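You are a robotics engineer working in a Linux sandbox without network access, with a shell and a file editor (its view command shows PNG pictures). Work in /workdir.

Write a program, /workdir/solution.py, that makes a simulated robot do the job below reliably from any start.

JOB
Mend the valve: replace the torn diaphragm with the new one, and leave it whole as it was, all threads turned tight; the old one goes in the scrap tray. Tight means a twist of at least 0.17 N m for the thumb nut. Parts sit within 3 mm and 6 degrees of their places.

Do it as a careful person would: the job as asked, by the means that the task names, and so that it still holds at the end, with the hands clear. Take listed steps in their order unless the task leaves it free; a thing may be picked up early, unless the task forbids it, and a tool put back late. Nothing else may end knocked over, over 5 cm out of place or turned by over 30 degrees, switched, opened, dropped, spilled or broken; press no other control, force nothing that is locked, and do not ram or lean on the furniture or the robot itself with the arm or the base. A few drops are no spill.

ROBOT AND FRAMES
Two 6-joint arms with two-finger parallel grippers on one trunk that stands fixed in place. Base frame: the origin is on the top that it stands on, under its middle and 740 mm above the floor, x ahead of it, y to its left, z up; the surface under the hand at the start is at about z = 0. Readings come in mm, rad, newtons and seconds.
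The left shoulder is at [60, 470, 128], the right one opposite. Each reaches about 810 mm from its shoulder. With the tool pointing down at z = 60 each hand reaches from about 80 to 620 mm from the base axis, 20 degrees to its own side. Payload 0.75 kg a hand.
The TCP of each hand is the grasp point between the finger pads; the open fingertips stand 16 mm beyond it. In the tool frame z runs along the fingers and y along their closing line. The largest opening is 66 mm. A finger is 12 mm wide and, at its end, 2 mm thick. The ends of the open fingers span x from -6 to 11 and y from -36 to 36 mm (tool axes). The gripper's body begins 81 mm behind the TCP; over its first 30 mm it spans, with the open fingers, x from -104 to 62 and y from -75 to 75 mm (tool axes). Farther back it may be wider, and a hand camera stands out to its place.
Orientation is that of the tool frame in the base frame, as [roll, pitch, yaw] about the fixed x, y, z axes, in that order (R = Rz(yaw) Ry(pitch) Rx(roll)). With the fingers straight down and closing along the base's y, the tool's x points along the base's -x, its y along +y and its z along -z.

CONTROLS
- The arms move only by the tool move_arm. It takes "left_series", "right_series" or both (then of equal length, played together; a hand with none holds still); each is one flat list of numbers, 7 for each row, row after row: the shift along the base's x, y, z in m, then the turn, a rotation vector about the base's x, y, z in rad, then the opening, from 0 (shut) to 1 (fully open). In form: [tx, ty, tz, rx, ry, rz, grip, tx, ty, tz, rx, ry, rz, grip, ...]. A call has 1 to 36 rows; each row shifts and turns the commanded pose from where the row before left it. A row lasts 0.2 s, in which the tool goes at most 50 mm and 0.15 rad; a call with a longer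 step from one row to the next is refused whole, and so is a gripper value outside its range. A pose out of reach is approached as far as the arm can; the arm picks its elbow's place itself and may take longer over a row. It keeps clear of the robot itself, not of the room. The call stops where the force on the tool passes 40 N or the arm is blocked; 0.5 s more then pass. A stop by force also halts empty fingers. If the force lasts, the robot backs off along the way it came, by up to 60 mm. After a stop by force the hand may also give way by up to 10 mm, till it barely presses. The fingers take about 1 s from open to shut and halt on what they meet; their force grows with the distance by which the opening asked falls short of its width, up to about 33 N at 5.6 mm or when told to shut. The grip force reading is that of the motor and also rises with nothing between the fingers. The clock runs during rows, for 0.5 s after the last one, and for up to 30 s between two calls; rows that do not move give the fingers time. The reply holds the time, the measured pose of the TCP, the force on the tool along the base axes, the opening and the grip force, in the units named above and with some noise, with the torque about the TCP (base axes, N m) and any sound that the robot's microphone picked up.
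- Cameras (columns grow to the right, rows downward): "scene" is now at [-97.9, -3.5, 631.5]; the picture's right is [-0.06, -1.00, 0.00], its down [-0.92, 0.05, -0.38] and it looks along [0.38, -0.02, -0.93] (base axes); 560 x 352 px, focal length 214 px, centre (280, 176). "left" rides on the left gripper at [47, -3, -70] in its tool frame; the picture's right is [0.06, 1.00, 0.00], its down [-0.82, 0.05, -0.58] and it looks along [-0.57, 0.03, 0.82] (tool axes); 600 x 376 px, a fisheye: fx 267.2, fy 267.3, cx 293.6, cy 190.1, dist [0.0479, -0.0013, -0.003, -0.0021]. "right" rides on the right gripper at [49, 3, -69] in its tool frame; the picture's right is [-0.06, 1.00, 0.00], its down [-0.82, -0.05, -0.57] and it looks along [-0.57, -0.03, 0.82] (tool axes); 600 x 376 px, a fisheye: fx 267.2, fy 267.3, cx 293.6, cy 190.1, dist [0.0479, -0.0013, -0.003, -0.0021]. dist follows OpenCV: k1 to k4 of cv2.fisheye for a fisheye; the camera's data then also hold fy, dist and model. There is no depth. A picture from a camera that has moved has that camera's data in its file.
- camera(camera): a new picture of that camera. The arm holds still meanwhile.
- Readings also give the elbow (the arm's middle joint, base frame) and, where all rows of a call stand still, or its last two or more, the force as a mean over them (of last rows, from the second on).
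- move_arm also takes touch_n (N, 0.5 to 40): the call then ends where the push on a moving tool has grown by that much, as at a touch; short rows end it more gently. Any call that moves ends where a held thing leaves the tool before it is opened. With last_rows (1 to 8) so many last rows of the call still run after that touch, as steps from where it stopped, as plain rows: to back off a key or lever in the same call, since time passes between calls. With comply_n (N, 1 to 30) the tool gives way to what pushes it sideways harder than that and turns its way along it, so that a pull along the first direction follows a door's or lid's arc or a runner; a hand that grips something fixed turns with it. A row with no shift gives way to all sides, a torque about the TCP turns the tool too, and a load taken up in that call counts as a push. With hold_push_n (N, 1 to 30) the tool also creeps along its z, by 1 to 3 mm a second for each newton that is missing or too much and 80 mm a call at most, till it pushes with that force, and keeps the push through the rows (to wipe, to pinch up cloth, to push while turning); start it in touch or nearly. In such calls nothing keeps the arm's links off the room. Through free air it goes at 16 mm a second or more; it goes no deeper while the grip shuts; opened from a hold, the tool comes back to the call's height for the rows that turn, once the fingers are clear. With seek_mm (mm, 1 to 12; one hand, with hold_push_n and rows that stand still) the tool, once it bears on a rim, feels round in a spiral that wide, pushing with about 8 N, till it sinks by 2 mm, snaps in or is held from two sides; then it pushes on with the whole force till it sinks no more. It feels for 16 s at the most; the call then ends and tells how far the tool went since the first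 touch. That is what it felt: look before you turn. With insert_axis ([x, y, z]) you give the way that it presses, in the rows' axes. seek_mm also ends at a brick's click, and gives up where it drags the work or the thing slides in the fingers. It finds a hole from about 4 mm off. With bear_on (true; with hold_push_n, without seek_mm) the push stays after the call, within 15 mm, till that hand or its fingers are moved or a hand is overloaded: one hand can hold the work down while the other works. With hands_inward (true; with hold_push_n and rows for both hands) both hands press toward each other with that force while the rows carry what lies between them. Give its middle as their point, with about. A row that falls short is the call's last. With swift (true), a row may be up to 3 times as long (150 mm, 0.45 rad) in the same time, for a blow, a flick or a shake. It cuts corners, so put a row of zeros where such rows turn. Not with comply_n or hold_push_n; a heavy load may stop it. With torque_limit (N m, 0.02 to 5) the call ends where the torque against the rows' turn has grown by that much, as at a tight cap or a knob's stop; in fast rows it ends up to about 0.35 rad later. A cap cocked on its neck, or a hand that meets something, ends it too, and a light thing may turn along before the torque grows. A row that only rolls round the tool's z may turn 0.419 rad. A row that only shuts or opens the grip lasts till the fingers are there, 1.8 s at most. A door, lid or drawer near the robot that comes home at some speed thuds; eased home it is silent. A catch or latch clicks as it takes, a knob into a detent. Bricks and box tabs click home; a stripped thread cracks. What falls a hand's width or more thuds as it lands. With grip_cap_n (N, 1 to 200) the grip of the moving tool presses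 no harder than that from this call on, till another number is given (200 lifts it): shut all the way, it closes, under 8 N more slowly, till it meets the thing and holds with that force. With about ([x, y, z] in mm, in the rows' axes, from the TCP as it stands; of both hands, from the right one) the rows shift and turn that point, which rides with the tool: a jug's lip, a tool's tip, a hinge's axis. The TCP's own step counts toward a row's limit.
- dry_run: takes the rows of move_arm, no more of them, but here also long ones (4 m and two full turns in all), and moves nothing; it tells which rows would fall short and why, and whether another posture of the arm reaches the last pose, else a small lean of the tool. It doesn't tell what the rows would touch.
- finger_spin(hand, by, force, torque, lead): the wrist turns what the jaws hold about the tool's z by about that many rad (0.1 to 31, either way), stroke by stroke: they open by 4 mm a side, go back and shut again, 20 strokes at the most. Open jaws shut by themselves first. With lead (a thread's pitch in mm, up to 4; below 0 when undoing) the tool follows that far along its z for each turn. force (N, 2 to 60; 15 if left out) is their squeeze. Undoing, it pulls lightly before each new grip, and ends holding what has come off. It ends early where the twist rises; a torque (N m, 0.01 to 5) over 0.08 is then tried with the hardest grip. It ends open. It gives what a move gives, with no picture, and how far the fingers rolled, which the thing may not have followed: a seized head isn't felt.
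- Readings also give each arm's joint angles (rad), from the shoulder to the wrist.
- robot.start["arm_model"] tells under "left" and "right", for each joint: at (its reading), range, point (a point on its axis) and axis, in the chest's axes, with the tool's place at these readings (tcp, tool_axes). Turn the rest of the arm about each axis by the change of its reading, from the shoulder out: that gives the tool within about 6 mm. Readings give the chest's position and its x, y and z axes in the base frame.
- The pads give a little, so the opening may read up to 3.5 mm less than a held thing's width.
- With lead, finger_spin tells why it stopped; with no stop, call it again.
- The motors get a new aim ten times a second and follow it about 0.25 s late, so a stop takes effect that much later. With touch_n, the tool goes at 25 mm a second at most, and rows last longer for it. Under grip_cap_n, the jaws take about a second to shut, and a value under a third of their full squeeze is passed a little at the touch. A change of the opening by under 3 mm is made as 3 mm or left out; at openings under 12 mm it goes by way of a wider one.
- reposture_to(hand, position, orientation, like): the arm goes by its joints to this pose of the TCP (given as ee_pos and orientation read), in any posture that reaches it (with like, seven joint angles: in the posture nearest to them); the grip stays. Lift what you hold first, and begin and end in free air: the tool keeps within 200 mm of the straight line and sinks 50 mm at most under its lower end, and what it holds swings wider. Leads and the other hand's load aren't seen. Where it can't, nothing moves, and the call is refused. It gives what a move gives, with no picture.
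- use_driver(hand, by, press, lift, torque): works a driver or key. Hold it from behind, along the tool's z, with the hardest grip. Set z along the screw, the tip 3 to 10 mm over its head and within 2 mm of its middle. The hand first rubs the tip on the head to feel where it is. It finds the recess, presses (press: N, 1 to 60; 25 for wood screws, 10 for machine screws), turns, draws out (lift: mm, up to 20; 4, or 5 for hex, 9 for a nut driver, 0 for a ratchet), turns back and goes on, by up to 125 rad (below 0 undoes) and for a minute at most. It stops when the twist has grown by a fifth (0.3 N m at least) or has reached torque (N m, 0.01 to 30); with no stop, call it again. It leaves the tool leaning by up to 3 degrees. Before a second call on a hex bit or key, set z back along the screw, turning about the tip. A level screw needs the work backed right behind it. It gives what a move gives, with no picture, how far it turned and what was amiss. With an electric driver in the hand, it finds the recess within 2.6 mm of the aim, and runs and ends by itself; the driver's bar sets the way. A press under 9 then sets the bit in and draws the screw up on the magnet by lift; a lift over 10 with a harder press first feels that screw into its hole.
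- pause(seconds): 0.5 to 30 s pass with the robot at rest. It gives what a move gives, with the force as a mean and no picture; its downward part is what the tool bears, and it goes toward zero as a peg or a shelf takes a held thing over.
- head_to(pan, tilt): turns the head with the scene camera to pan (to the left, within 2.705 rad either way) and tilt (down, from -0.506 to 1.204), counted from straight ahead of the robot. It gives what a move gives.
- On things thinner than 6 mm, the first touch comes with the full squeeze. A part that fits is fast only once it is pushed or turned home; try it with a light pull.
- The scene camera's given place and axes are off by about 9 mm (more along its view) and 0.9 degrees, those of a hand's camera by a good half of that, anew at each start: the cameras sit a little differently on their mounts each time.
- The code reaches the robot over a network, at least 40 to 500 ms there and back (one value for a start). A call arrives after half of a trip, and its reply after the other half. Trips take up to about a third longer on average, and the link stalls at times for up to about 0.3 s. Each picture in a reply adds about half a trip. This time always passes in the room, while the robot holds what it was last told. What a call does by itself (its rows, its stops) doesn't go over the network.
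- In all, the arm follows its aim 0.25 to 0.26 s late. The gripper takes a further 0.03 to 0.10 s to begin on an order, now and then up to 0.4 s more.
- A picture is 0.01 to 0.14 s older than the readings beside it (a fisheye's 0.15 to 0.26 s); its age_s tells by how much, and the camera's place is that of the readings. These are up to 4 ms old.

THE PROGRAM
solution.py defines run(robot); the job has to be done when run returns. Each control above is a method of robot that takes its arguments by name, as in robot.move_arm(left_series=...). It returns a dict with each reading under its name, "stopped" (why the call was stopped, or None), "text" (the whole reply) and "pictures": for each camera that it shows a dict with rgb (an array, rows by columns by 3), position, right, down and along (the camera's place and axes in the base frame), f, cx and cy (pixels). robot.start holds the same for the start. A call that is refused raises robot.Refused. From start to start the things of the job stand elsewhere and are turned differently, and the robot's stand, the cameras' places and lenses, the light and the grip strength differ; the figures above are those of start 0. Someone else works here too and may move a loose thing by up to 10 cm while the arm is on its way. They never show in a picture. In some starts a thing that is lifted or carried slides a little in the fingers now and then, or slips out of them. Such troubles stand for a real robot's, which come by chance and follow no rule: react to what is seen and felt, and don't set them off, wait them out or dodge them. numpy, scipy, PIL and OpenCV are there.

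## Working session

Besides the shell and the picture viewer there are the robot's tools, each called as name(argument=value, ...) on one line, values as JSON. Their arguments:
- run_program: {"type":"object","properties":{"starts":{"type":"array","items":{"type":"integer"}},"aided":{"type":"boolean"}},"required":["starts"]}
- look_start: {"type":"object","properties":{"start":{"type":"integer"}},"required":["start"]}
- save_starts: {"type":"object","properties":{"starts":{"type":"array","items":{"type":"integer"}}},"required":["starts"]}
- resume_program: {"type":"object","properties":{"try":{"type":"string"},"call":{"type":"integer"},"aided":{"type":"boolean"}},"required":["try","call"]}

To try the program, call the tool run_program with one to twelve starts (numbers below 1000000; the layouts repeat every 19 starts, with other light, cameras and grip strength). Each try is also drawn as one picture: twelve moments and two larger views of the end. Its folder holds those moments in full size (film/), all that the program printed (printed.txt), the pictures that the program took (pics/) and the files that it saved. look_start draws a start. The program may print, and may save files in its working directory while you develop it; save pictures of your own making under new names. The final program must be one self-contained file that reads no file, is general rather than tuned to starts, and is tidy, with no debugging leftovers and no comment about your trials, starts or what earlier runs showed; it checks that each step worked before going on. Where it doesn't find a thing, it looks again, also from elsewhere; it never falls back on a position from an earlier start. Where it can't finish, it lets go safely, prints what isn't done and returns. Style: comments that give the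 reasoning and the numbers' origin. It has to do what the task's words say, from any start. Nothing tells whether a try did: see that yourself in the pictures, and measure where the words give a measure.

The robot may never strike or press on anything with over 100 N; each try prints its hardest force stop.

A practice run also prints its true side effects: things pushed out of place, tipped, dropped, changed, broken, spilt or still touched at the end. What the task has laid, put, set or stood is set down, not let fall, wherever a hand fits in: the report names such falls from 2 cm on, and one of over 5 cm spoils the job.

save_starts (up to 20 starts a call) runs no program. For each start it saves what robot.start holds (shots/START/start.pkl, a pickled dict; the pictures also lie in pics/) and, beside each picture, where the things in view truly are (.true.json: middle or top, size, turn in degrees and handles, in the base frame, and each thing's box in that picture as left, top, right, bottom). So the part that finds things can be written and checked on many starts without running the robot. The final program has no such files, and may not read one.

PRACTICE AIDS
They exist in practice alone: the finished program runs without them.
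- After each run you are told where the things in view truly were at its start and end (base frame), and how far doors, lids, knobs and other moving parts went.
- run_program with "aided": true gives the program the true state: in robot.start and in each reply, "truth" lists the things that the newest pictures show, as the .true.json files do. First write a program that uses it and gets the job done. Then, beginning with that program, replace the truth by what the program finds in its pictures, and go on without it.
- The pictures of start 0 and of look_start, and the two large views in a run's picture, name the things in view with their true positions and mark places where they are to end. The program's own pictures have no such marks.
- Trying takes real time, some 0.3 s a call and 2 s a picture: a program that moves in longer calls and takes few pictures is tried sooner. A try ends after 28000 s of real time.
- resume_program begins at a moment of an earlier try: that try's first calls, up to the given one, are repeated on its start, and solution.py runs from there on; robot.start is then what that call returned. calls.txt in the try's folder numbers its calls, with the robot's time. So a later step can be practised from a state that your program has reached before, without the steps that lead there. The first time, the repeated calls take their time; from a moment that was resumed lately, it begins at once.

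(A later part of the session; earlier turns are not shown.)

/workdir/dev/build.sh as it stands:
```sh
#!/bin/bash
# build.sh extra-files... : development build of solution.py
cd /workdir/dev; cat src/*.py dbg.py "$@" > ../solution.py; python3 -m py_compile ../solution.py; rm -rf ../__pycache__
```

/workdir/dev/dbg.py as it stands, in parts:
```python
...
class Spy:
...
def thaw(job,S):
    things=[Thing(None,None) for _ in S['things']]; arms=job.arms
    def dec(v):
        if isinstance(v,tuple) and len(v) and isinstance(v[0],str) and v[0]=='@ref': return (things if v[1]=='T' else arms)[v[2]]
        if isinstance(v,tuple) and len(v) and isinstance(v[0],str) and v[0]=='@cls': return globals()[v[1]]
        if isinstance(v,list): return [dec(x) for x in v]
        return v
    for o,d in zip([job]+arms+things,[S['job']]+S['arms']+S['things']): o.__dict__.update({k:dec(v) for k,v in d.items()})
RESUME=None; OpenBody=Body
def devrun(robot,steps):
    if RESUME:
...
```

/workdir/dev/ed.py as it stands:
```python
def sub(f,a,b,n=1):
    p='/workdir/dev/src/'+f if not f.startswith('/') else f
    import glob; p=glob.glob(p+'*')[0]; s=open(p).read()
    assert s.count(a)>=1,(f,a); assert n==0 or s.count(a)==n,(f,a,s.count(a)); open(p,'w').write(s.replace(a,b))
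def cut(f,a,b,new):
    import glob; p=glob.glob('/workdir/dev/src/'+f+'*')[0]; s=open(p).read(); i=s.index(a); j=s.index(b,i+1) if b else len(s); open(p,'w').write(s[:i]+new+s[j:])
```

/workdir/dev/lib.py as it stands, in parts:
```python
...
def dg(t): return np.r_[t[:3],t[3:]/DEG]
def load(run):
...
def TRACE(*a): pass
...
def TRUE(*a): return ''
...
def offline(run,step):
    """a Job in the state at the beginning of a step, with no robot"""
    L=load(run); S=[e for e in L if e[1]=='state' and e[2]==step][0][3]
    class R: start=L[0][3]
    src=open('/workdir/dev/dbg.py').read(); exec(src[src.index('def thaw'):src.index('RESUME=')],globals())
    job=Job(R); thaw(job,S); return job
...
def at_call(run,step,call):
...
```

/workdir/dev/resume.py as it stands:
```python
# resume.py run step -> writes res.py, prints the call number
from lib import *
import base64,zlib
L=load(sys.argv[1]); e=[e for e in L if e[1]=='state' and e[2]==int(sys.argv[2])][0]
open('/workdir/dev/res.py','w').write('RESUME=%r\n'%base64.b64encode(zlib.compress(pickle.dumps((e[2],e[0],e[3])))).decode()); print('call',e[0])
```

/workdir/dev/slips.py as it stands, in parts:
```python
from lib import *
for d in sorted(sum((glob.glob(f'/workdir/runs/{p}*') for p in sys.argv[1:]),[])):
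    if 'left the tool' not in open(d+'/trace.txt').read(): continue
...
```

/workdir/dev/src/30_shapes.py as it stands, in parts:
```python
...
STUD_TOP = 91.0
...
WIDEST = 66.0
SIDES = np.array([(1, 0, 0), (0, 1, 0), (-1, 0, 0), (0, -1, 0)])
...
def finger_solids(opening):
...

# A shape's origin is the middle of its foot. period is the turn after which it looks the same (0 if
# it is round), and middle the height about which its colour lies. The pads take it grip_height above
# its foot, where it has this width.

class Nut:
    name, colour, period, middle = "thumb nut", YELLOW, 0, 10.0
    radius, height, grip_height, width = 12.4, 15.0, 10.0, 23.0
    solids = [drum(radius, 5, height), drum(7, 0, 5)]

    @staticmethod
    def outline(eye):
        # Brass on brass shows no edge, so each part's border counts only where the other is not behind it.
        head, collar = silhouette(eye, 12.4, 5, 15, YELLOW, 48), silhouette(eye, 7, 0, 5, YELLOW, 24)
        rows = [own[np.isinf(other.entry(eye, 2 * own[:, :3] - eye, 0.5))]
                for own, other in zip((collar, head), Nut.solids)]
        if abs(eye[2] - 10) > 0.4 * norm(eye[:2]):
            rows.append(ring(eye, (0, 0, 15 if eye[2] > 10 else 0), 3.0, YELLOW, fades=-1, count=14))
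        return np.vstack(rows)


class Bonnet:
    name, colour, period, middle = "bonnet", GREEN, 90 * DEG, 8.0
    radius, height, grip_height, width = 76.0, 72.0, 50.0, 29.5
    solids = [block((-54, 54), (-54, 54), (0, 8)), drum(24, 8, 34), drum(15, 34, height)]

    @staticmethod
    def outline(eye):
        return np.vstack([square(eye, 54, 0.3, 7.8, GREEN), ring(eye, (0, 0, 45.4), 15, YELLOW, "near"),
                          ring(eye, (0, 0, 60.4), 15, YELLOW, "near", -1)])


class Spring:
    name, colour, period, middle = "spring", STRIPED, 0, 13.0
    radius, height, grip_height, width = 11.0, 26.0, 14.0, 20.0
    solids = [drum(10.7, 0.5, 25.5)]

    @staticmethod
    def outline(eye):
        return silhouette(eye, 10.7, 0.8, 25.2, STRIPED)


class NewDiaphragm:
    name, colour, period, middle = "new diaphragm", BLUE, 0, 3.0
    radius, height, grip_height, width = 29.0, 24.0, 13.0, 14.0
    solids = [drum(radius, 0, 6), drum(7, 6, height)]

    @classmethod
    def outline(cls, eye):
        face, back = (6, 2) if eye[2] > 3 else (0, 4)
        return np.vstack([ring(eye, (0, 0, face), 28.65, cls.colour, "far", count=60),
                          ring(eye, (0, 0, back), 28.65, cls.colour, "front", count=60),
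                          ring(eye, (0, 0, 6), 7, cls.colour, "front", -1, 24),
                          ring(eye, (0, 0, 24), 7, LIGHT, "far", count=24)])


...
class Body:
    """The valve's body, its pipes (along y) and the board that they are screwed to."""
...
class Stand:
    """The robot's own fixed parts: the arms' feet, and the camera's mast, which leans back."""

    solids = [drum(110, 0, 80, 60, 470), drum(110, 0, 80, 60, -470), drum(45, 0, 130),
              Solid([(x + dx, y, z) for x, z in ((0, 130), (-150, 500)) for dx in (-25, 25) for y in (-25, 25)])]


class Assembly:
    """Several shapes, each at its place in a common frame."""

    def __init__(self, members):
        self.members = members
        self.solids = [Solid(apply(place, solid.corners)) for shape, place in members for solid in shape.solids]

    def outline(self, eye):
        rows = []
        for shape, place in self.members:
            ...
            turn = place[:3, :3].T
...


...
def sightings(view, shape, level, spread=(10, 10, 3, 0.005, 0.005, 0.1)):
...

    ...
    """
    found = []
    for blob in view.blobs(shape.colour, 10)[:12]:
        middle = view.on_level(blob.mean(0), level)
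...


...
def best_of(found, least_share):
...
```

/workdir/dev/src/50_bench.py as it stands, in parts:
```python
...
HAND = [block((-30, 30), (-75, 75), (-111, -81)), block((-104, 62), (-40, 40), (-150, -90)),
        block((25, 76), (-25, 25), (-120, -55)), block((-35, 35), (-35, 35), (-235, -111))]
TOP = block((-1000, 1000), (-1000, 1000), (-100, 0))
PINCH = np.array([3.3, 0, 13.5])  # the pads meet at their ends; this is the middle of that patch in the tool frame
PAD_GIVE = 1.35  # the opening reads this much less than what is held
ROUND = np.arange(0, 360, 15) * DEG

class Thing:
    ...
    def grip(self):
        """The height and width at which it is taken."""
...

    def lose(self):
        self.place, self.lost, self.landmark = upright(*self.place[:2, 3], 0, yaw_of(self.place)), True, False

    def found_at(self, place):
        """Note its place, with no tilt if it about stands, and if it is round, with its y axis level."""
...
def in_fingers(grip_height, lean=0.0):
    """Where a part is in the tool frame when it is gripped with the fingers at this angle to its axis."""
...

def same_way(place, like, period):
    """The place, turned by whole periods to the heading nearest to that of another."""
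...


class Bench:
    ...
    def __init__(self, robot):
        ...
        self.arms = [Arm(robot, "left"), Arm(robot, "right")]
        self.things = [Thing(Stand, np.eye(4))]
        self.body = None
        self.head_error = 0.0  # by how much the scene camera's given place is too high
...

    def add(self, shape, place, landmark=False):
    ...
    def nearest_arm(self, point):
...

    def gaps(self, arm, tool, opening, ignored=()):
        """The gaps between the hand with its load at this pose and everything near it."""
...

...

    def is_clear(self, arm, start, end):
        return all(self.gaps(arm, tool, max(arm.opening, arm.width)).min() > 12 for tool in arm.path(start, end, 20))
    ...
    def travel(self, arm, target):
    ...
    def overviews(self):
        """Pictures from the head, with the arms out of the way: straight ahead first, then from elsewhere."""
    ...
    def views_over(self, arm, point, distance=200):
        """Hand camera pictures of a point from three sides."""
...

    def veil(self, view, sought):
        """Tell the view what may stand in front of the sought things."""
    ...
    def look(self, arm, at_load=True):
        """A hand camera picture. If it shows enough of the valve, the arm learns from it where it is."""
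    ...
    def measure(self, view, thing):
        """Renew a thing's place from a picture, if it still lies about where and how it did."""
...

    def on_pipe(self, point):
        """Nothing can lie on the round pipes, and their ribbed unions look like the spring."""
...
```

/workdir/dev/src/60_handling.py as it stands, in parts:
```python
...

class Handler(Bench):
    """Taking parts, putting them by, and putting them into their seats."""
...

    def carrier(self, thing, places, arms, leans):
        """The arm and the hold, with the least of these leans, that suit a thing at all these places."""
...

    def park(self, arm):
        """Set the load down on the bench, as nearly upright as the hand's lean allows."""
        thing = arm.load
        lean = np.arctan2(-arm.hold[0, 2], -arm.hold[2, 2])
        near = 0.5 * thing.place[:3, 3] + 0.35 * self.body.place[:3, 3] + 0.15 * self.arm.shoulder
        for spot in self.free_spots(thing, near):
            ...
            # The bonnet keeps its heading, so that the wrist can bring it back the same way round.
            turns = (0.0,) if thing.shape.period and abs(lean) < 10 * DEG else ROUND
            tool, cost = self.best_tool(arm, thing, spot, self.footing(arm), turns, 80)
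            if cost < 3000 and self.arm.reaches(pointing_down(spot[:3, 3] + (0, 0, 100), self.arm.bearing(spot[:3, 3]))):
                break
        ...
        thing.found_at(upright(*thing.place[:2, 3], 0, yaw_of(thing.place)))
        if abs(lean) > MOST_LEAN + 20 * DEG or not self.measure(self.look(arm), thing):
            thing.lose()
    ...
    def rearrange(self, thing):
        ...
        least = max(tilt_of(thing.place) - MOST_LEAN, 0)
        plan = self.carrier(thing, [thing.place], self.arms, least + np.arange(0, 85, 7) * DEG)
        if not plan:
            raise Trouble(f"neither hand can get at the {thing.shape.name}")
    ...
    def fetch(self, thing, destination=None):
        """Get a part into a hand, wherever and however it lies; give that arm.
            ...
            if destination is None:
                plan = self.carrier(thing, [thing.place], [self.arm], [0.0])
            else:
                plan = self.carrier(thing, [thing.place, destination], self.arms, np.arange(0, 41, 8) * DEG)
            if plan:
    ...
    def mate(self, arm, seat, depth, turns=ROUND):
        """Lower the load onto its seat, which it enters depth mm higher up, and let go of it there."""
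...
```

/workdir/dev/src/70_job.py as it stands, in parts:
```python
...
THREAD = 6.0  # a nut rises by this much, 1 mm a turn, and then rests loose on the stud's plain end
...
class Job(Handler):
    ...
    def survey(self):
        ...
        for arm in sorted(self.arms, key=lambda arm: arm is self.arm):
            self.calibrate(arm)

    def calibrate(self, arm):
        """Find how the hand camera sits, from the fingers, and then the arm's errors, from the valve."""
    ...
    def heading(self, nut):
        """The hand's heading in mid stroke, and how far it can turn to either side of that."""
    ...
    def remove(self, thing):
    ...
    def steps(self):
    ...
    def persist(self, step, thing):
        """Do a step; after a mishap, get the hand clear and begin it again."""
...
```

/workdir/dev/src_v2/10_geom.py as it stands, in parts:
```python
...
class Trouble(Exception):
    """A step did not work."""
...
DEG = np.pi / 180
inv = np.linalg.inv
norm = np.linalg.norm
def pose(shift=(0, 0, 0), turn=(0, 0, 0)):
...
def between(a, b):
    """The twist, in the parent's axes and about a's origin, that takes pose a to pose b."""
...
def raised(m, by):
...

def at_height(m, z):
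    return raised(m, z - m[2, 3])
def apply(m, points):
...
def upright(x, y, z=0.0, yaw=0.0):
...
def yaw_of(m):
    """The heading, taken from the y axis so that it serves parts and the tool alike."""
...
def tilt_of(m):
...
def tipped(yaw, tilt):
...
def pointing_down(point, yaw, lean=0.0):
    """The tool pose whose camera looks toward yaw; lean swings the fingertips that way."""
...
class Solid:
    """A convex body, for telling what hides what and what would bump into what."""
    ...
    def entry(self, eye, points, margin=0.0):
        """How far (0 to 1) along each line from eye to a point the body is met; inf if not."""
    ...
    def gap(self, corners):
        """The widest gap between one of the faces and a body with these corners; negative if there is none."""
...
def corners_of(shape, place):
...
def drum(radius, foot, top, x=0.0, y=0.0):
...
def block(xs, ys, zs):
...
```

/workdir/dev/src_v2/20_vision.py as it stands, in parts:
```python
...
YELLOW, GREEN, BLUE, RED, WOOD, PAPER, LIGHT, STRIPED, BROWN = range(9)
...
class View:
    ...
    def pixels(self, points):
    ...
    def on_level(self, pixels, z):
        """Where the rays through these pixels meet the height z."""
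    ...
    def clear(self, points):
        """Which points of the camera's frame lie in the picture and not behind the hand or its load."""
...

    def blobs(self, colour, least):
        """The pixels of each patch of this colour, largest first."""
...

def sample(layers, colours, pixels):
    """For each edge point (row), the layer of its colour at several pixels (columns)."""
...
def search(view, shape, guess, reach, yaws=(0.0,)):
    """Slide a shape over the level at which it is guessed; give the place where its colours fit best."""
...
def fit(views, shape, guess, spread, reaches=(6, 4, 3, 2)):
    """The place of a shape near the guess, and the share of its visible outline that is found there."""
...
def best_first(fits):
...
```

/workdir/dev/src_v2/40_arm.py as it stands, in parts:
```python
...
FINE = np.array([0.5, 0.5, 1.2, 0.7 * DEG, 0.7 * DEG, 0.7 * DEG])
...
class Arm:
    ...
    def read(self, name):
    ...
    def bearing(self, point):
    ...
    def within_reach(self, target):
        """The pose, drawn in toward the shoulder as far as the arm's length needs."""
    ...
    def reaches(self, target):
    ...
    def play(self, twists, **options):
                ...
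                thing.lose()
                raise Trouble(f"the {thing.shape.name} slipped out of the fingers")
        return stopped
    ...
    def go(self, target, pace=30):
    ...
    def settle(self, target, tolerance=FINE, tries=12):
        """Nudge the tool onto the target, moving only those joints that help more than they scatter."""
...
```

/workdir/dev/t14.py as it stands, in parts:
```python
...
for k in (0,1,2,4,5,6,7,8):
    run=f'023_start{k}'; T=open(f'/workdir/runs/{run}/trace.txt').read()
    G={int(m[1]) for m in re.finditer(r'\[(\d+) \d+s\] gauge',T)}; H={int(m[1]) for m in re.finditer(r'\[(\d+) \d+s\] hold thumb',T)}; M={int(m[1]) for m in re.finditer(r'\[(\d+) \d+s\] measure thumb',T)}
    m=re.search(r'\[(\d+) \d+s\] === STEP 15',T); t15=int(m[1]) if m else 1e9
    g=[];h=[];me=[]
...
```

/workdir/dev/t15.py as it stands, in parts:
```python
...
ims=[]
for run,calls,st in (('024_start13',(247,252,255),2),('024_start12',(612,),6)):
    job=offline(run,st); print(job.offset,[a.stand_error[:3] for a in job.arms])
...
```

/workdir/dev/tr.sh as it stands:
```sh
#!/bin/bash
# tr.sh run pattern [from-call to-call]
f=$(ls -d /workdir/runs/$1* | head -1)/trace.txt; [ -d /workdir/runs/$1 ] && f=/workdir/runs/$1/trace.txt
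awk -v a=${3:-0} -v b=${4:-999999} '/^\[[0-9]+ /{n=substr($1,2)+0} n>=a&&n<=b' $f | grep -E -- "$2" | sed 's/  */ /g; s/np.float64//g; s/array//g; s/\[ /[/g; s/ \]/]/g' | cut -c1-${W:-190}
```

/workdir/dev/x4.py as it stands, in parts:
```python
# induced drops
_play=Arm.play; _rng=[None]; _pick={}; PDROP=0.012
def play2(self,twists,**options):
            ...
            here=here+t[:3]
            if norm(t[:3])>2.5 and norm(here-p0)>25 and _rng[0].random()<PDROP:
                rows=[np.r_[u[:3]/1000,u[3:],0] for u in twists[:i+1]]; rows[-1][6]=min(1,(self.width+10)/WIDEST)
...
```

View /workdir/m.png

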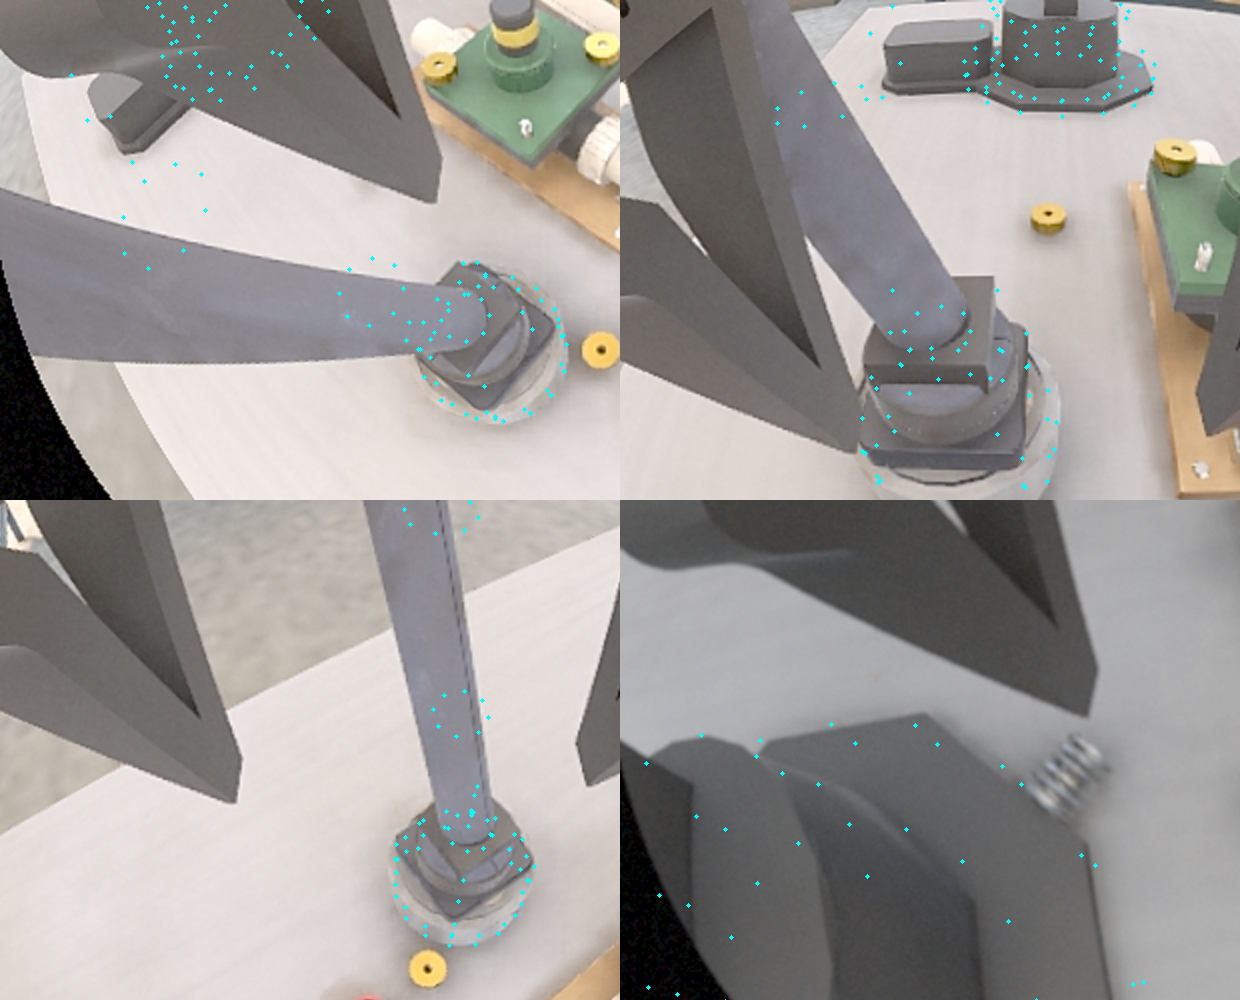

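```bash
cd /workdir/dev && cat > e1.py <<'EOF'
from ed import *
sub('10','''def at_height(m, z):''','''def backed(tool, rise):
    """The tool, drawn back along its fingers till it is this much higher."""
    return tool @ pose((0, 0, rise / tool[2, 2]))


def at_height(m, z):''')
cut('30','''    solids = [drum(110, 0, 80, 60, 470)''','''class Assembly''','''    solids = [drum(47, 0, 68), drum(32, 68, 124),
              Solid([(x + dx, y, z) for x, z in ((0, 124), (-150, 500)) for dx in (-18, 18) for y in (-16, 16)]),
              *(solid for y in (470, -470) for solid in (drum(108, 0, 18, 60, y), drum(75, 18, 150, 60, y),
                                                         block((-150, 0), (y - 55, y + 55), (0, 60))))]


''')
sub('30','''# A shape's origin is the middle of its foot. period is the turn after which it looks the same (0 if
# it is round), and middle the height about which its colour lies. The pads take it grip_height above
# its foot, where it has this width.
''','''# A shape's origin is the middle of its foot. period is the turn after which it looks the same (0 if
# it is round), and middle the height about which its colour lies. The pads take it grip_height above
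# its foot, where it has this width. rests are the tilts, in degrees, at which it can lie on a level top.
''')
sub('30','''name, colour, period, middle = "thumb nut", YELLOW, 0, 10.0''','''name, colour, period, middle, rests = "thumb nut", YELLOW, 0, 10.0, (0, 47, 90, 180)''')
sub('30','''name, colour, period, middle = "bonnet", GREEN, 90 * DEG, 8.0''','''name, colour, period, middle, rests = "bonnet", GREEN, 90 * DEG, 8.0, (0, 121)''')
sub('30','''name, colour, period, middle = "spring", STRIPED, 0, 13.0''','''name, colour, period, middle, rests = "spring", STRIPED, 0, 13.0, (0, 90)''')
sub('30','''name, colour, period, middle = "new diaphragm", BLUE, 0, 3.0''','''name, colour, period, middle, rests = "new diaphragm", BLUE, 0, 3.0, (0, 140, 180)''')

cut('20','''    def blobs(self, colour, least):''','''def sample(''','''
def blobs(mask, least):
    """The pixels of each patch in a mask, largest first."""
    count, labels, stats, _ = cv2.connectedComponentsWithStats(mask.astype(np.uint8))
    order = sorted(range(1, count), key=lambda i: -stats[i, cv2.CC_STAT_AREA])
    return [np.argwhere(labels == i)[:, ::-1] for i in order if stats[i, cv2.CC_STAT_AREA] >= least]


''')
sub('30','view.blobs(shape.colour, 10)','blobs(view.classes[shape.colour] > 0.5, 10)')

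sub('50','''    def lose(self):''','''    def width_in(self, hold):
        return self.shape.height if abs(hold[1, 2]) > 0.7 else self.grip[1]

    def lose(self):''')
sub('50','''def same_way(place''','''def leaning(thing, leans):
    """For each of these angles, the two holds that have the fingers at it."""
    return [[in_fingers(thing.grip[0], angle) for angle in {lean, -lean}] for lean in leans]


def by_its_ends(shape):
    return [pose(PINCH, (way * 90 * DEG, 0, 0)) @ pose((0, 0, -shape.height / 2)) for way in (1, -1)]


def same_way(place''')
cut('50','''    def gaps(self, arm''','''    def is_clear''','''    def gaps_around(self, own, ignored):
        """The gaps between some solids, each given with its place, and everything near them."""
        others = [(np.eye(4), TOP)] + [(thing.place, solid) for thing in self.things for solid in thing.shape.solids
                                       if thing not in ignored and not thing.lost]
        corners = np.vstack([apply(place, solid.corners) for place, solid in own])
        gaps = [100.0]
        for there, other in others:
            back = inv(there)
            if other.gap(apply(back, corners)) < 25:
                gaps += [max(other.gap(apply(back @ place, solid.corners)),
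                             solid.gap(apply(inv(place) @ there, other.corners))) for place, solid in own]
        return np.array(gaps)

    def gaps(self, arm, tool, opening, ignored=()):
        """The gaps around the hand and its load at this pose."""
        own = [(tool, solid) for solid in HAND + finger_solids(round(opening))]
        if arm.load and arm.load not in ignored:
            own += [(tool @ arm.hold, solid) for solid in arm.load.shape.solids]
        return self.gaps_around(own, [arm.load, *ignored])

    def best_tool(self, arm, thing, place, hold, turns=ROUND, rise=55):
        """Of the tool poses that hold the thing at this place, turned any of these ways, the roomiest.

        Gives its cost too, which is infinite if none will do.
        """
        best, least = None, np.inf
        sunk = max(-corners_of(thing.shape, place)[:, 2].min(), 0)  # the bench is as far off as what lies on it
        for turn in turns:
            tool = place @ upright(0, 0, 0, turn) @ inv(hold)
            cost = 20 * abs(arm.heading(tool) - arm.bearing(tool[:3, 3])) + 3000 * abs(tool[2, 1])  # level jaws
            if cost < least and arm.reaches(tool) and arm.reaches(backed(tool, rise)):
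                gaps = self.gaps(arm, raised(tool, sunk), min(thing.width_in(hold) + PLAY, WIDEST), [thing])
                cost += (np.maximum(25 - gaps, 0) ** 2).sum() + 20 * (np.maximum(6 - gaps, 0) ** 2).sum()
                if gaps.min() > -1.5 and cost < least:  # the solids are a little larger than life
                    best, least = tool, cost
        return best, least

''')
sub('50','''ROUND = np''','''PLAY = 12.0  # the fingers open by this much more than what they go around
ROUND = np''')
sub('50','''    def veil(self, view, sought):''','''    def views_around(self, thing, point):
        """Close, slanting pictures of a point from up to three sides where nothing is in between."""
        arm, chosen = self.nearest_arm(point), []
        arm.opening, point = WIDEST, point + (0, 0, thing.shape.middle)
        for leans, farther, turn in itertools.product(((15,), (35, 0), (-30,)), (1, 1.4, 1.9), ROUND[::2]):
            for lean in leans:
                # The ray 25 degrees off the fingers' direction passes clear of their tips.
                ray = farther * (130 + 1.2 * thing.shape.radius) * np.array([-0.42, 0, 0.91])
                tool = pointing_down(point, arm.bearing(point) + turn, lean * DEG) @ pose(-arm.mount[:3, 3] - ray)
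                eye = apply(tool, arm.mount[:3, 3])
                side = (eye - point) / norm(ray)
                if (len(chosen) < 3 and all(norm(side - other) > 0.55 for other, _ in chosen) and arm.reaches(tool)
                        and self.first_met(eye, point[None])[0][0] > 0.93 and self.is_clear(arm, tool, raised(tool, 60))):
                    chosen.append((side, tool))
        for tool in sorted((tool for _, tool in chosen), key=arm.heading):
            self.travel(arm, tool)
            yield self.look(arm)

    def first_met(self, eye, points, swollen=None):
        """How far (0 to 1) each line from the eye to a point gets, and the shape that it ends on.

        The swollen shape counts as larger by the 1.5 % of its distance to which its place in a picture is known.
        """
        ways, shapes = [np.ones(len(points))], [None]
        for thing in self.things:
            back = inv(thing.place)
            margin = 0.015 * norm(apply(back, eye)) * (thing.shape is swollen)
            for solid in () if thing.lost else thing.shape.solids:
                ways.append(solid.entry(apply(back, eye), apply(back, points), margin))
                shapes.append(thing.shape)
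        return np.min(ways, 0), [shapes[index] for index in np.argmin(ways, 0)]

    def veil(self, view, sought):''')
cut('50','''    def on_pipe(self''',None,'''    # Searching for a part that has been dropped or moved

    def patches(self, view, thing):
        """Where patches of a thing's colour and size show on the bench or the valve, near ones first."""
        shape, eye, found = thing.shape, view.pose[:3, 3], []
        view.hiding, mask = view.fingers, view.classes[shape.colour] > 0.5
        points = view.on_level(np.argwhere(mask)[:, ::-1], 0)
        ways, met = self.first_met(eye, points, shape)
        points = eye + ways[:, None] * (points - eye)
        behind = np.zeros((*mask.shape, 3))
        behind[mask] = points
        # The leaflet's drawings, the other nuts and the solenoid's band have the parts' colours too.
        mask[mask] = (np.array([other not in (Leaflet, shape) for other in met], bool)
                      & (points[:, 2] < 105) & view.clear(apply(inv(view.pose), points)))
        for blob in blobs(mask, 8)[:40]:
            point = np.median(behind[blob[:, 1], blob[:, 0]], axis=0)
            scale = norm(point - eye) / view.focal[0] / shape.radius
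            narrow, wide = 2 * np.sqrt(np.linalg.eigvalsh(np.cov(blob.T)) + 0.1) * scale
            if 0.35 < narrow and wide < 2.6 and norm(point - thing.place[:3, 3]) < 500:
                found.append(point)
        # The pipes' ribbed unions look like the spring, and nothing stays lying on them.
        return sorted(found, key=lambda point: (Body.pipes.gap(apply(inv(self.body.place), [point])) < 5,
                                                norm(point - thing.place[:3, 3])))

    def may_lie(self, thing, place):
        """Whether a thing there would be in its seat, or would rest on something without being in it."""
        if norm((place - thing.seat)[:3, 3]) < 25 and tilt_of(place) < 45 * DEG:
            return True
        return abs(self.gaps_around([(place, solid) for solid in thing.shape.solids], [thing]).min()) < 5.5

    def ways_to_lie(self, thing, views, point):
        """Each way in which the thing may lie near a point, and how well that fits the pictures."""
        shape = thing.shape
        seen = [(view, patch) for view in views for patch in self.patches(view, thing)
                if norm(view.pixels(patch) - view.pixels(point)) < 80]
        for view in views:
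            self.veil(view, [thing])
        # Lying flat is the rule, so leaning on something has to fit distinctly better.
        for tilt, give, doubt in [(tilt * DEG, 0.002, 0) for tilt in shape.rests] + [(tilt, 0.3, 0.15)
                                                                                     for tilt in ROUND[1:12:2]]:
            spread, fits = (8, 8, 2 + 20 * give, give, give, 0.3), []
            for (view, patch), yaw in itertools.product(seen[:6], ROUND[::2]):
                guess, ray = tipped(yaw, tilt) @ pose((0, 0, -shape.middle)), view.pose[:3, 3] - patch
                guess = pose(patch - ray / ray[2] * corners_of(shape, guess)[:, 2].min()) @ guess
                fits.append(fit([view], shape, guess, spread, (12, 8, 5, 3)))
            for guess, _ in best_first(fits)[:8]:
                place = fit(views, shape, guess, spread)[0]
                if self.may_lie(thing, place):
                    # The arm's pose is good to 2 mm only, so in the end each picture judges by itself.
                    shares = [fit([view], shape, place, (2, 2, 2, 0.01, 0.01, 0.02))[1] for view in views]
                    yield place, (np.mean(shares) + np.median(shares)) / 2 - doubt

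    def examine(self, thing, point):
        """Look closely at a point; if the thing is there, note how it lies."""
        fits = best_first(self.ways_to_lie(thing, list(self.views_around(thing, point)), point))
        TRACE("examine", thing.shape.name, point.round(), [(round(tilt_of(p) / DEG), round(s, 2)) for p, s in fits[:1] + [f for f in fits if abs(tilt_of(f[0]) - tilt_of(fits[0][0])) > 0.3][:1]])
        place = best_of(fits, 0.55)
        if place is not None:
            thing.found_at(place)
            TRACE("   is", thing.place[:3, 2], TRUE(thing))
        return place is not None

    def search_views(self, last):
        """Pictures with a hand from over a place, then from the head, then with a hand from all round."""
        def from_over(point):
            arm = self.nearest_arm(point)
            arm.opening = WIDEST
            yield from self.views_over(arm, point)

        yield from from_over(last)
        yield from self.overviews()
        for out in SIDES:
            yield from from_over(last + 130 * out)

    def find(self, thing):
        examined = []
        for view in self.search_views(thing.place[:3, 3]):
            new = [point for point in self.patches(view, thing) if all(norm(point - old) > 25 for old in examined)]
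            for point in new[:2]:
                examined.append(point)
                if self.examine(thing, point):
                    return
        raise Trouble(f"the {thing.shape.name} is nowhere to be seen")
''')

cut('60','''    def carrier(self''','''    def park(self''','''    def carrier(self, thing, places, arms, choices):
        """The arm and the hold, from the first choice of holds that has room, for a thing at all these places."""
        plans = []
        for holds in choices:
            plans += [(sum(self.best_tool(arm, thing, place, hold)[1] for place in places) / len(places)
                       + 300 * (arm is not self.arm), arm, hold) for arm in arms for hold in holds]
            cost, arm, hold = min(plans, key=lambda plan: plan[0])
            if cost < ROOMY:
                break
        TRACE("carrier", arm.side, tilt_of(hold) / DEG, cost)
        return (arm, hold) if cost < np.inf else None

    def reach_for(self, arm, thing, hold):
        """Bring the open fingers over a thing and look again; give the pose that grips it."""
        arm.opening = min(thing.width_in(hold) + PLAY, WIDEST)
        for _ in range(3):
            expected = thing.place
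            tool, _ = self.best_tool(arm, thing, expected, hold)
            if tool is None:
                break
            pinch = apply(tool, PINCH)
            self.travel(arm, backed(tool, corners_of(thing.shape, expected)[:, 2].max() + 18 - pinch[2]))
            view = self.look(arm)
            if not (thing.seated or self.measure(view, thing)):
                break
            middle = (0, 0, apply(inv(expected), pinch)[2])
            if norm(apply(thing.place - expected, middle)) < 8:
                return pose(apply(thing.place - expected, middle)) @ tool
        thing.lose()
        raise Trouble(f"the {thing.shape.name} is not where it was")

    def close_on(self, arm, thing, tool):
        """Go down around a thing and shut the fingers on it."""
        arm.settle(backed(tool, (arm.tool - tool)[2, 3]), 3 * FINE)
        arm.go(raised(tool, 1), 8)
        arm.settle(tool, 1.5 * FINE)
        hold = inv(arm.tool) @ (thing.place if thing.shape.period else same_way(thing.place, arm.tool, 0))
        hold = pose((0, -apply(inv(arm.tool) @ tool, PINCH)[1], 0)) @ hold  # the fingers centre it
        width = arm.grip(0)
        TRACE("closed", thing.shape.name, arm.width, arm.read("wrist_force"), dg(between(arm.tool, tool)))
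        if not 0.65 * thing.width_in(hold) < width < thing.width_in(hold) + 3:  # rubber gives by a quarter
            raise Trouble(f"the fingers did not get hold of the {thing.shape.name}")
        arm.load, arm.hold, thing.landmark = thing, hold, False

    def let_go(self, arm):
        """Open the fingers and draw them clear of what they held."""
        top = corners_of(arm.load.shape, arm.load.place)[:, 2].max() if arm.load else arm.tool[2, 3]
        arm.load = None
        arm.grip(min(arm.width + PLAY, WIDEST) if arm.opening == 0 else arm.opening)
        arm.go(arm.within_reach(backed(arm.tool, top + 25 - apply(arm.tool, PINCH)[2])), 10)

    def take(self, thing, arm, hold):
        self.close_on(arm, thing, self.reach_for(arm, thing, hold))
        arm.go(backed(arm.tool, 35), 5)
        self.look(arm)

''')
sub('60','''class Handler(Bench):''','''ROOMY = 3000  # a tool pose costs less than this if nothing but the top under the part is within some 10 mm


class Handler(Bench):''')
sub('60','''        lean = np.arctan2(-arm.hold[0, 2], -arm.hold[2, 2])
        near =''','''        lean = np.pi - tilt_of(arm.hold)
        near =''')
sub('60','abs(lean) < 10','lean < 10'); sub('60','abs(lean) > MOST','lean > MOST'); sub('60','cost < 3000','cost < ROOMY')
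sub('60','''        lean = np.arctan2(-arm.hold[0, 2], -arm.hold[2, 2])
        tool =''','''        lean = np.arctan2(-arm.hold[0, 2], abs(arm.hold[1, 2]) - arm.hold[2, 2])  # none if held by its ends
        tool =''')
sub('60','''        plan = self.carrier(thing, [thing.place], self.arms, least + np.arange(0, 85, 7) * DEG)
''','''        choices = leaning(thing, least + np.arange(0, 85, 7) * DEG)
        if thing.shape in (Nut, Spring):  # what has rolled against something leaves no room for a finger there
            choices.append(by_its_ends(thing.shape))
        plan = self.carrier(thing, [thing.place], self.arms, choices)
''')
sub('60','[self.arm], [0.0])','[self.arm], leaning(thing, [0.0]))')
sub('60','self.arms, np.arange(0, 41, 8) * DEG)','self.arms, leaning(thing, np.arange(0, 41, 8) * DEG))')
sub('70','''            self.calibrate(arm)
''','''            self.calibrate(arm)
        self.stand.place = pose(np.mean([arm.stand_error[:3] for arm in self.arms], 0) * (1, 1, 0))
''')
sub('50','''        self.things = [Thing(Stand, np.eye(4))]
''','''        self.things = []
        self.stand = self.add(Stand, np.eye(4))
''')
EOF
python3 e1.py && python3 - <<'EOF'
from lib import *
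import lib,time
lib.TRACE=lambda *a:print(*a)
job,V=at_call('024_start13',2,235); job.things[0].place=pose((-8,4,0)); n=job.nuts[1]; n.place=upright(37,-51)
t=time.time(); job.carrier(n,[n.place],job.arms,leaning(n,np.arange(0,85,7)*DEG)+[by_its_ends(Nut)]); print(time.time()-t)
job,V=at_call('024_start12',6,612); job.things[0].place=pose((5,11,0)); n=job.spring; n.lost=False
n.place=pose((126,379,10.7))@tipped(128*DEG,90*DEG)@pose((0,0,-13))
t=time.time(); job.carrier(n,[n.place],job.arms,leaning(n,(48+np.arange(0,85,7))*DEG)+[by_its_ends(Spring)]); print(time.time()-t)
n.place=pose((126,379,10.7))@tipped(30*DEG,90*DEG)@pose((0,0,-13))
t=time.time(); job.carrier(n,[n.place],job.arms,leaning(n,(48+np.arange(0,85,7))*DEG)+[by_its_ends(Spring)]); print(time.time()-t)
n.place=upright(240,340); n.lose()
for v in V[-7:]: print(v[0],np.array(job.patches(v[1],n)).astype(int).tolist())
job,V=at_call('024_start11',1,140); n=job.nuts[0]; n.lose(); print(job.offset)
for v in V[-3:]: print(v[0],np.array(job.patches(v[1],n)).astype(int).tolist())
EOF
```

```text
carrier right 152.0 3322.522233396354
2.073471784591675
carrier left 69.0 3437.7656958893253
0.23070740699768066
carrier left 131.99999999999997 inf
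0.2761518955230713
594 [[263, 281, 0], [122, 376, 0], [162, 199, 69], [223, 140, 69], [168, 119, 75], [225, 292, 40], [239, 283, 61], [201, 244, 61], [192, 213, 63]]
596 [[252, 202, 78], [117, 142, 0]]
598 [[653, 500, 0], [672, 539, 0]]
601 [[172, 277, 10], [125, 374, 0], [107, 314, 0], [385, 369, 0], [252, 200, 69], [103, 232, 0], [50, 273, 0], [100, 151, 0], [362, -27, 0], [197, 292, 46], [213, 252, 61]]
605 [[123, 378, 0], [108, 314, 4], [101, 233, 5], [47, 273, 5], [-47, 191, 39], [-47, 190, 65], [-194, 101, 0], [203, 292, 36], [221, 292, 51], [184, 283, 51]]
609 [[132, 381, 0], [99, 316, 11], [204, 166, 69], [196, 255, 61]]
612 [[137, 383, 0], [93, 316, 13], [251, 201, 79], [178, 195, 69], [49, 275, 0], [249, 119, 81], [184, 273, 35], [203, 248, 61]]
[-1.56 11.34  0.  ]
136 [[246, 133, 77]]
138 [[248, 133, 77]]
140 [[252, 136, 77]]
```

```bash
cd /workdir/dev && cat > x5.py <<'EOF'

# drop loops, from step 8 on
def loops(job):
    def rounds(fit_it,n,p):
        def step(thing):
            global PDROP
            for k in range(n):
                PDROP=p; _left[0]=1
                job.persist(fit_it,thing); job.persist(lambda t:job.park(job.fetch(t)),thing)
            PDROP=0; job.persist(fit_it,thing)
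        return step
    def set_nut(nut):
        arm, seat = job.arm, raised(nut.seat, THREAD); job.fetch(nut)
        job.mate(arm, seat, STUD_TOP - seat[2, 3], [job.heading(nut)[0] - yaw_of(seat @ inv(arm.hold))])
    def once(step):
        def f(thing):
            try: step(thing)
            except Trouble as t:
                TRACE('GAVE UP',t); print('GAVE UP',t); job.things.remove(thing)
        return f
    S=[('new',once(rounds(job.fit_diaphragm,N[0],.05)),job.new),('spring',once(rounds(job.fit_spring,N[1],.05)),job.spring),('bonnet',once(rounds(job.fit_bonnet,N[2],.05)),job.bonnet)]
    S+=[('nut',once(rounds(set_nut,N[3],.05)),n) for n in job.nuts]
    return job.steps()[:7]+S
N=(3,5,2,2); PDROP=0
_p=print
def print(*a,**k):
    if not str(a[0]).startswith('Trying'): _p(*a,**k)
def run(robot): devrun(robot,loops)
EOF
python3 - <<'EOF'
from ed import *
sub('/workdir/dev/x4.py','_rng[0].random()<PDROP:','_rng[0].random()<PDROP and _left[0]>0:\n                _left[0]-=1')
sub('/workdir/dev/x4.py','_pick={};','_pick={}; _left=[99];')
EOF
cat > dr.py <<'EOF'
# dr.py RUNPREFIX: drop episodes
import sys,glob,re
for d in sorted(sum((glob.glob(f'/workdir/runs/{p}*') for p in sys.argv[1:]),[])):
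    print(d[14:],end=''); last=''
    for l in open(d+'/trace.txt'):
        l=re.sub(r'np.float64|array|\.(?=[ \]])','',l.strip()); l=re.sub(r' +',' ',l).replace('[ ','['); m=re.match(r'\[(\d+) \d+s\] (.*)',l)
        if not m: continue
        n,t=m[1],m[2]; o=None
        if 'slipped out' in t and 'TROUBLE' in t: o=f'\n {n} DROP '+t.split()[2]+src; src=''
        elif t.startswith('INDUCED'): src=' '+str([int(float(x)) for x in t[t.index('[')+1:-1].split()]).replace(' ','')
        elif t.startswith('valve'): src=''
        elif t.startswith('examine'): o='|x'+t[t.index(']')+2:].replace('(','').replace(')','').replace(' ','')
        elif t.startswith('is '):
            k=re.search(r'TRUE \[(.*?)\].*tilt (\d+) mine \[(.*?)\]',t)
            o='FOUND'+(f' true t{k[2]} @{k[1]} err {max(abs(float(a)-float(b)) for a,b in zip(k[1].split(),k[3].split())):.0f}' if k else '?')
        elif 'TROUBLE' in t: o=f'!{n} '+t[8:50]
        elif 'GAVE UP' in t or 'Error' in t: o='GAVEUP'
        elif t.startswith('=== STEP'): src=''
        if o:
            if o.startswith('\n'): c=0
            c=globals().get('c',0)+1
            if c<12 or o=='GAVEUP': print(o,end=' ')
    print()
EOF
python3 resume.py 024_start14 8; ./build.sh res.py x4.py x5.py
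```

```text
call 780
```

resume_program(try="024_start14", call=780, aided=true)

```text
start 14: the program ran to its end; ended at 1197 s after 0 calls; force stops 0; side effects: none; picture: runs/025_start14/film.png
truly, at the start (base frame, mm): new diaphragm middle [243.0, -24.0, 12.0], turned -25.0 degrees; valve bonnet middle [160.0, 150.0, 106.0], turned -90.0 degrees; thumb nut middle [118.0, 192.0, 85.0], turned -90.0 degrees; thumb nut middle [202.0, 192.0, 85.0], turned -90.0 degrees; thumb nut middle [118.0, 108.0, 85.0], turned -90.0 degrees; thumb nut middle [202.0, 108.0, 85.0], turned -90.0 degrees; scrap tray top [130.0, -180.0, 4.0], turned -90.0 degrees; leaflet middle [363.0, 319.0, 133.0], turned -100.0 degrees
truly, at the end (base frame, mm): new diaphragm middle [243.0, -24.0, 12.0], turned -25.0 degrees; valve spring middle [-15.0, 158.0, 13.0], turned 128.0 degrees; valve bonnet middle [-79.0, 318.0, 36.0], turned -90.0 degrees; thumb nut middle [60.0, 301.0, 8.0], turned 3.0 degrees; thumb nut middle [-18.0, 219.0, 8.0], turned 6.0 degrees; thumb nut middle [43.0, 179.0, 8.0], turned 51.0 degrees; thumb nut middle [196.0, 340.0, 8.0], turned 126.0 degrees; torn diaphragm middle [131.0, -185.0, 16.0], turned 75.0 degrees; scrap tray top [130.0, -180.0, 4.0], turned -90.0 degrees; scrap tray middle [130.0, -180.0, 11.0], turned -90.0 degrees; leaflet middle [363.0, 319.0, 133.0], turned -100.0 degrees
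FAILED in step 8 PicklingError("Can't pickle <class '<run_path>.Thing'>: import of module '<run_path>' failed")
```

```bash
cd /workdir/dev && python3 dr.py 025
```

```text
025_start14
```

```bash
cd /workdir/dev && python3 - <<'EOF'
from ed import *
sub('/workdir/dev/dbg.py','''{k:dec(v) for k,v in d.items()})
''','''{k:dec(v) for k,v in d.items()})
    job.stand=things[0]
''')
EOF
./build.sh res.py x4.py x5.py
```

```text
(no output)
```

resume_program(try="024_start14", call=780, aided=true)

```text
start 14: the program ran to its end; ended at 3215 s after 1279 calls; force stops 0; side effects: none; picture: runs/026_start14/film.png
truly, at the start (base frame, mm): new diaphragm middle [243.0, -24.0, 12.0], turned -25.0 degrees; valve bonnet middle [160.0, 150.0, 106.0], turned -90.0 degrees; thumb nut middle [118.0, 192.0, 85.0], turned -90.0 degrees; thumb nut middle [202.0, 192.0, 85.0], turned -90.0 degrees; thumb nut middle [118.0, 108.0, 85.0], turned -90.0 degrees; thumb nut middle [202.0, 108.0, 85.0], turned -90.0 degrees; scrap tray top [130.0, -180.0, 4.0], turned -90.0 degrees; leaflet middle [363.0, 319.0, 133.0], turned -100.0 degrees
truly, at the end (base frame, mm): valve bonnet middle [159.0, 151.0, 106.0], turned -180.0 degrees; thumb nut middle [-18.0, 219.0, 8.0], turned 6.0 degrees; thumb nut middle [37.0, 184.0, 12.0], turned 11.0 degrees; thumb nut middle [196.0, 340.0, 8.0], turned 126.0 degrees; torn diaphragm middle [131.0, -185.0, 16.0], turned 75.0 degrees; scrap tray top [130.0, -180.0, 4.0], turned -90.0 degrees; leaflet middle [363.0, 319.0, 133.0], turned -100.0 degrees; scrap tray middle [130.0, -180.0, 11.0], turned -90.0 degrees
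GAVE UP the thumb nut is not where it was
FAILED in step 12 PicklingError("Can't pickle <class '<run_path>.Thing'>: import of module '<run_path>' failed")
```

```bash
cd /workdir/dev && python3 dr.py 026
```

```text
026_start14
 828 DROP new [70,151,107] |x[0,0.95,140,0.29] FOUND true t0 @112 157 82 err 1 
 936 DROP new [-95,183,58] |x[0,0.99,140,0.11] FOUND true t0 @-95 201 12 err 1 
 1041 DROP spring [-15,147,59] |x[90,0.79,0,0.38] FOUND true t90 @8 109 10 err 2 |x[90,0.68,0,0.45] FOUND true t90 @137 -40 10 err 3 |x[90,0.68,0,0.3] FOUND true t90 @148 -54 10 err 1 
 1266 DROP spring [157,135,102] |x[0,0.91,36,0.28] FOUND true t0 @160 151 83 err 0 
 1356 DROP spring [111,121,99] |x[] |x[42,0.33,152,0.04] |x[90,0.73,123,0.39] FOUND true t90 @130 173 80 err 1 
 1454 DROP spring [-38,142,165] |x[] |x[] |x[] |x[0,0.82,178,0.69] FOUND true t0 @-171 96 13 err 2 
 1600 DROP spring [127,128,97] |x[0,0.83,178,0.69] FOUND true t0 @142 146 83 err 0 
 1746 DROP bonnet [82,178,106] |x[0,0.93,121,0.12] FOUND true t2 @49 236 50 err 1 
 1855 DROP thumb [45,157,31] |x[0,0.99,47,0.63] FOUND true t0 @47 180 8 err 2 
 1962 DROP thumb [40,157,108] |x[90,0.89,47,0.46] FOUND true t90 @37 184 12 err 2 !1978 the thumb nut is not where it was |x[90,0.83,47,0.44] FOUND true t90 @37 184 12 err 2 !1994 the thumb nut is not where it was |x[90,0.83,47,0.44] FOUND true t90 @37 184 12 err 2 !2010 the thumb nut is not where it was |x[90,0.82,47,0.42] GAVEUP 
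```

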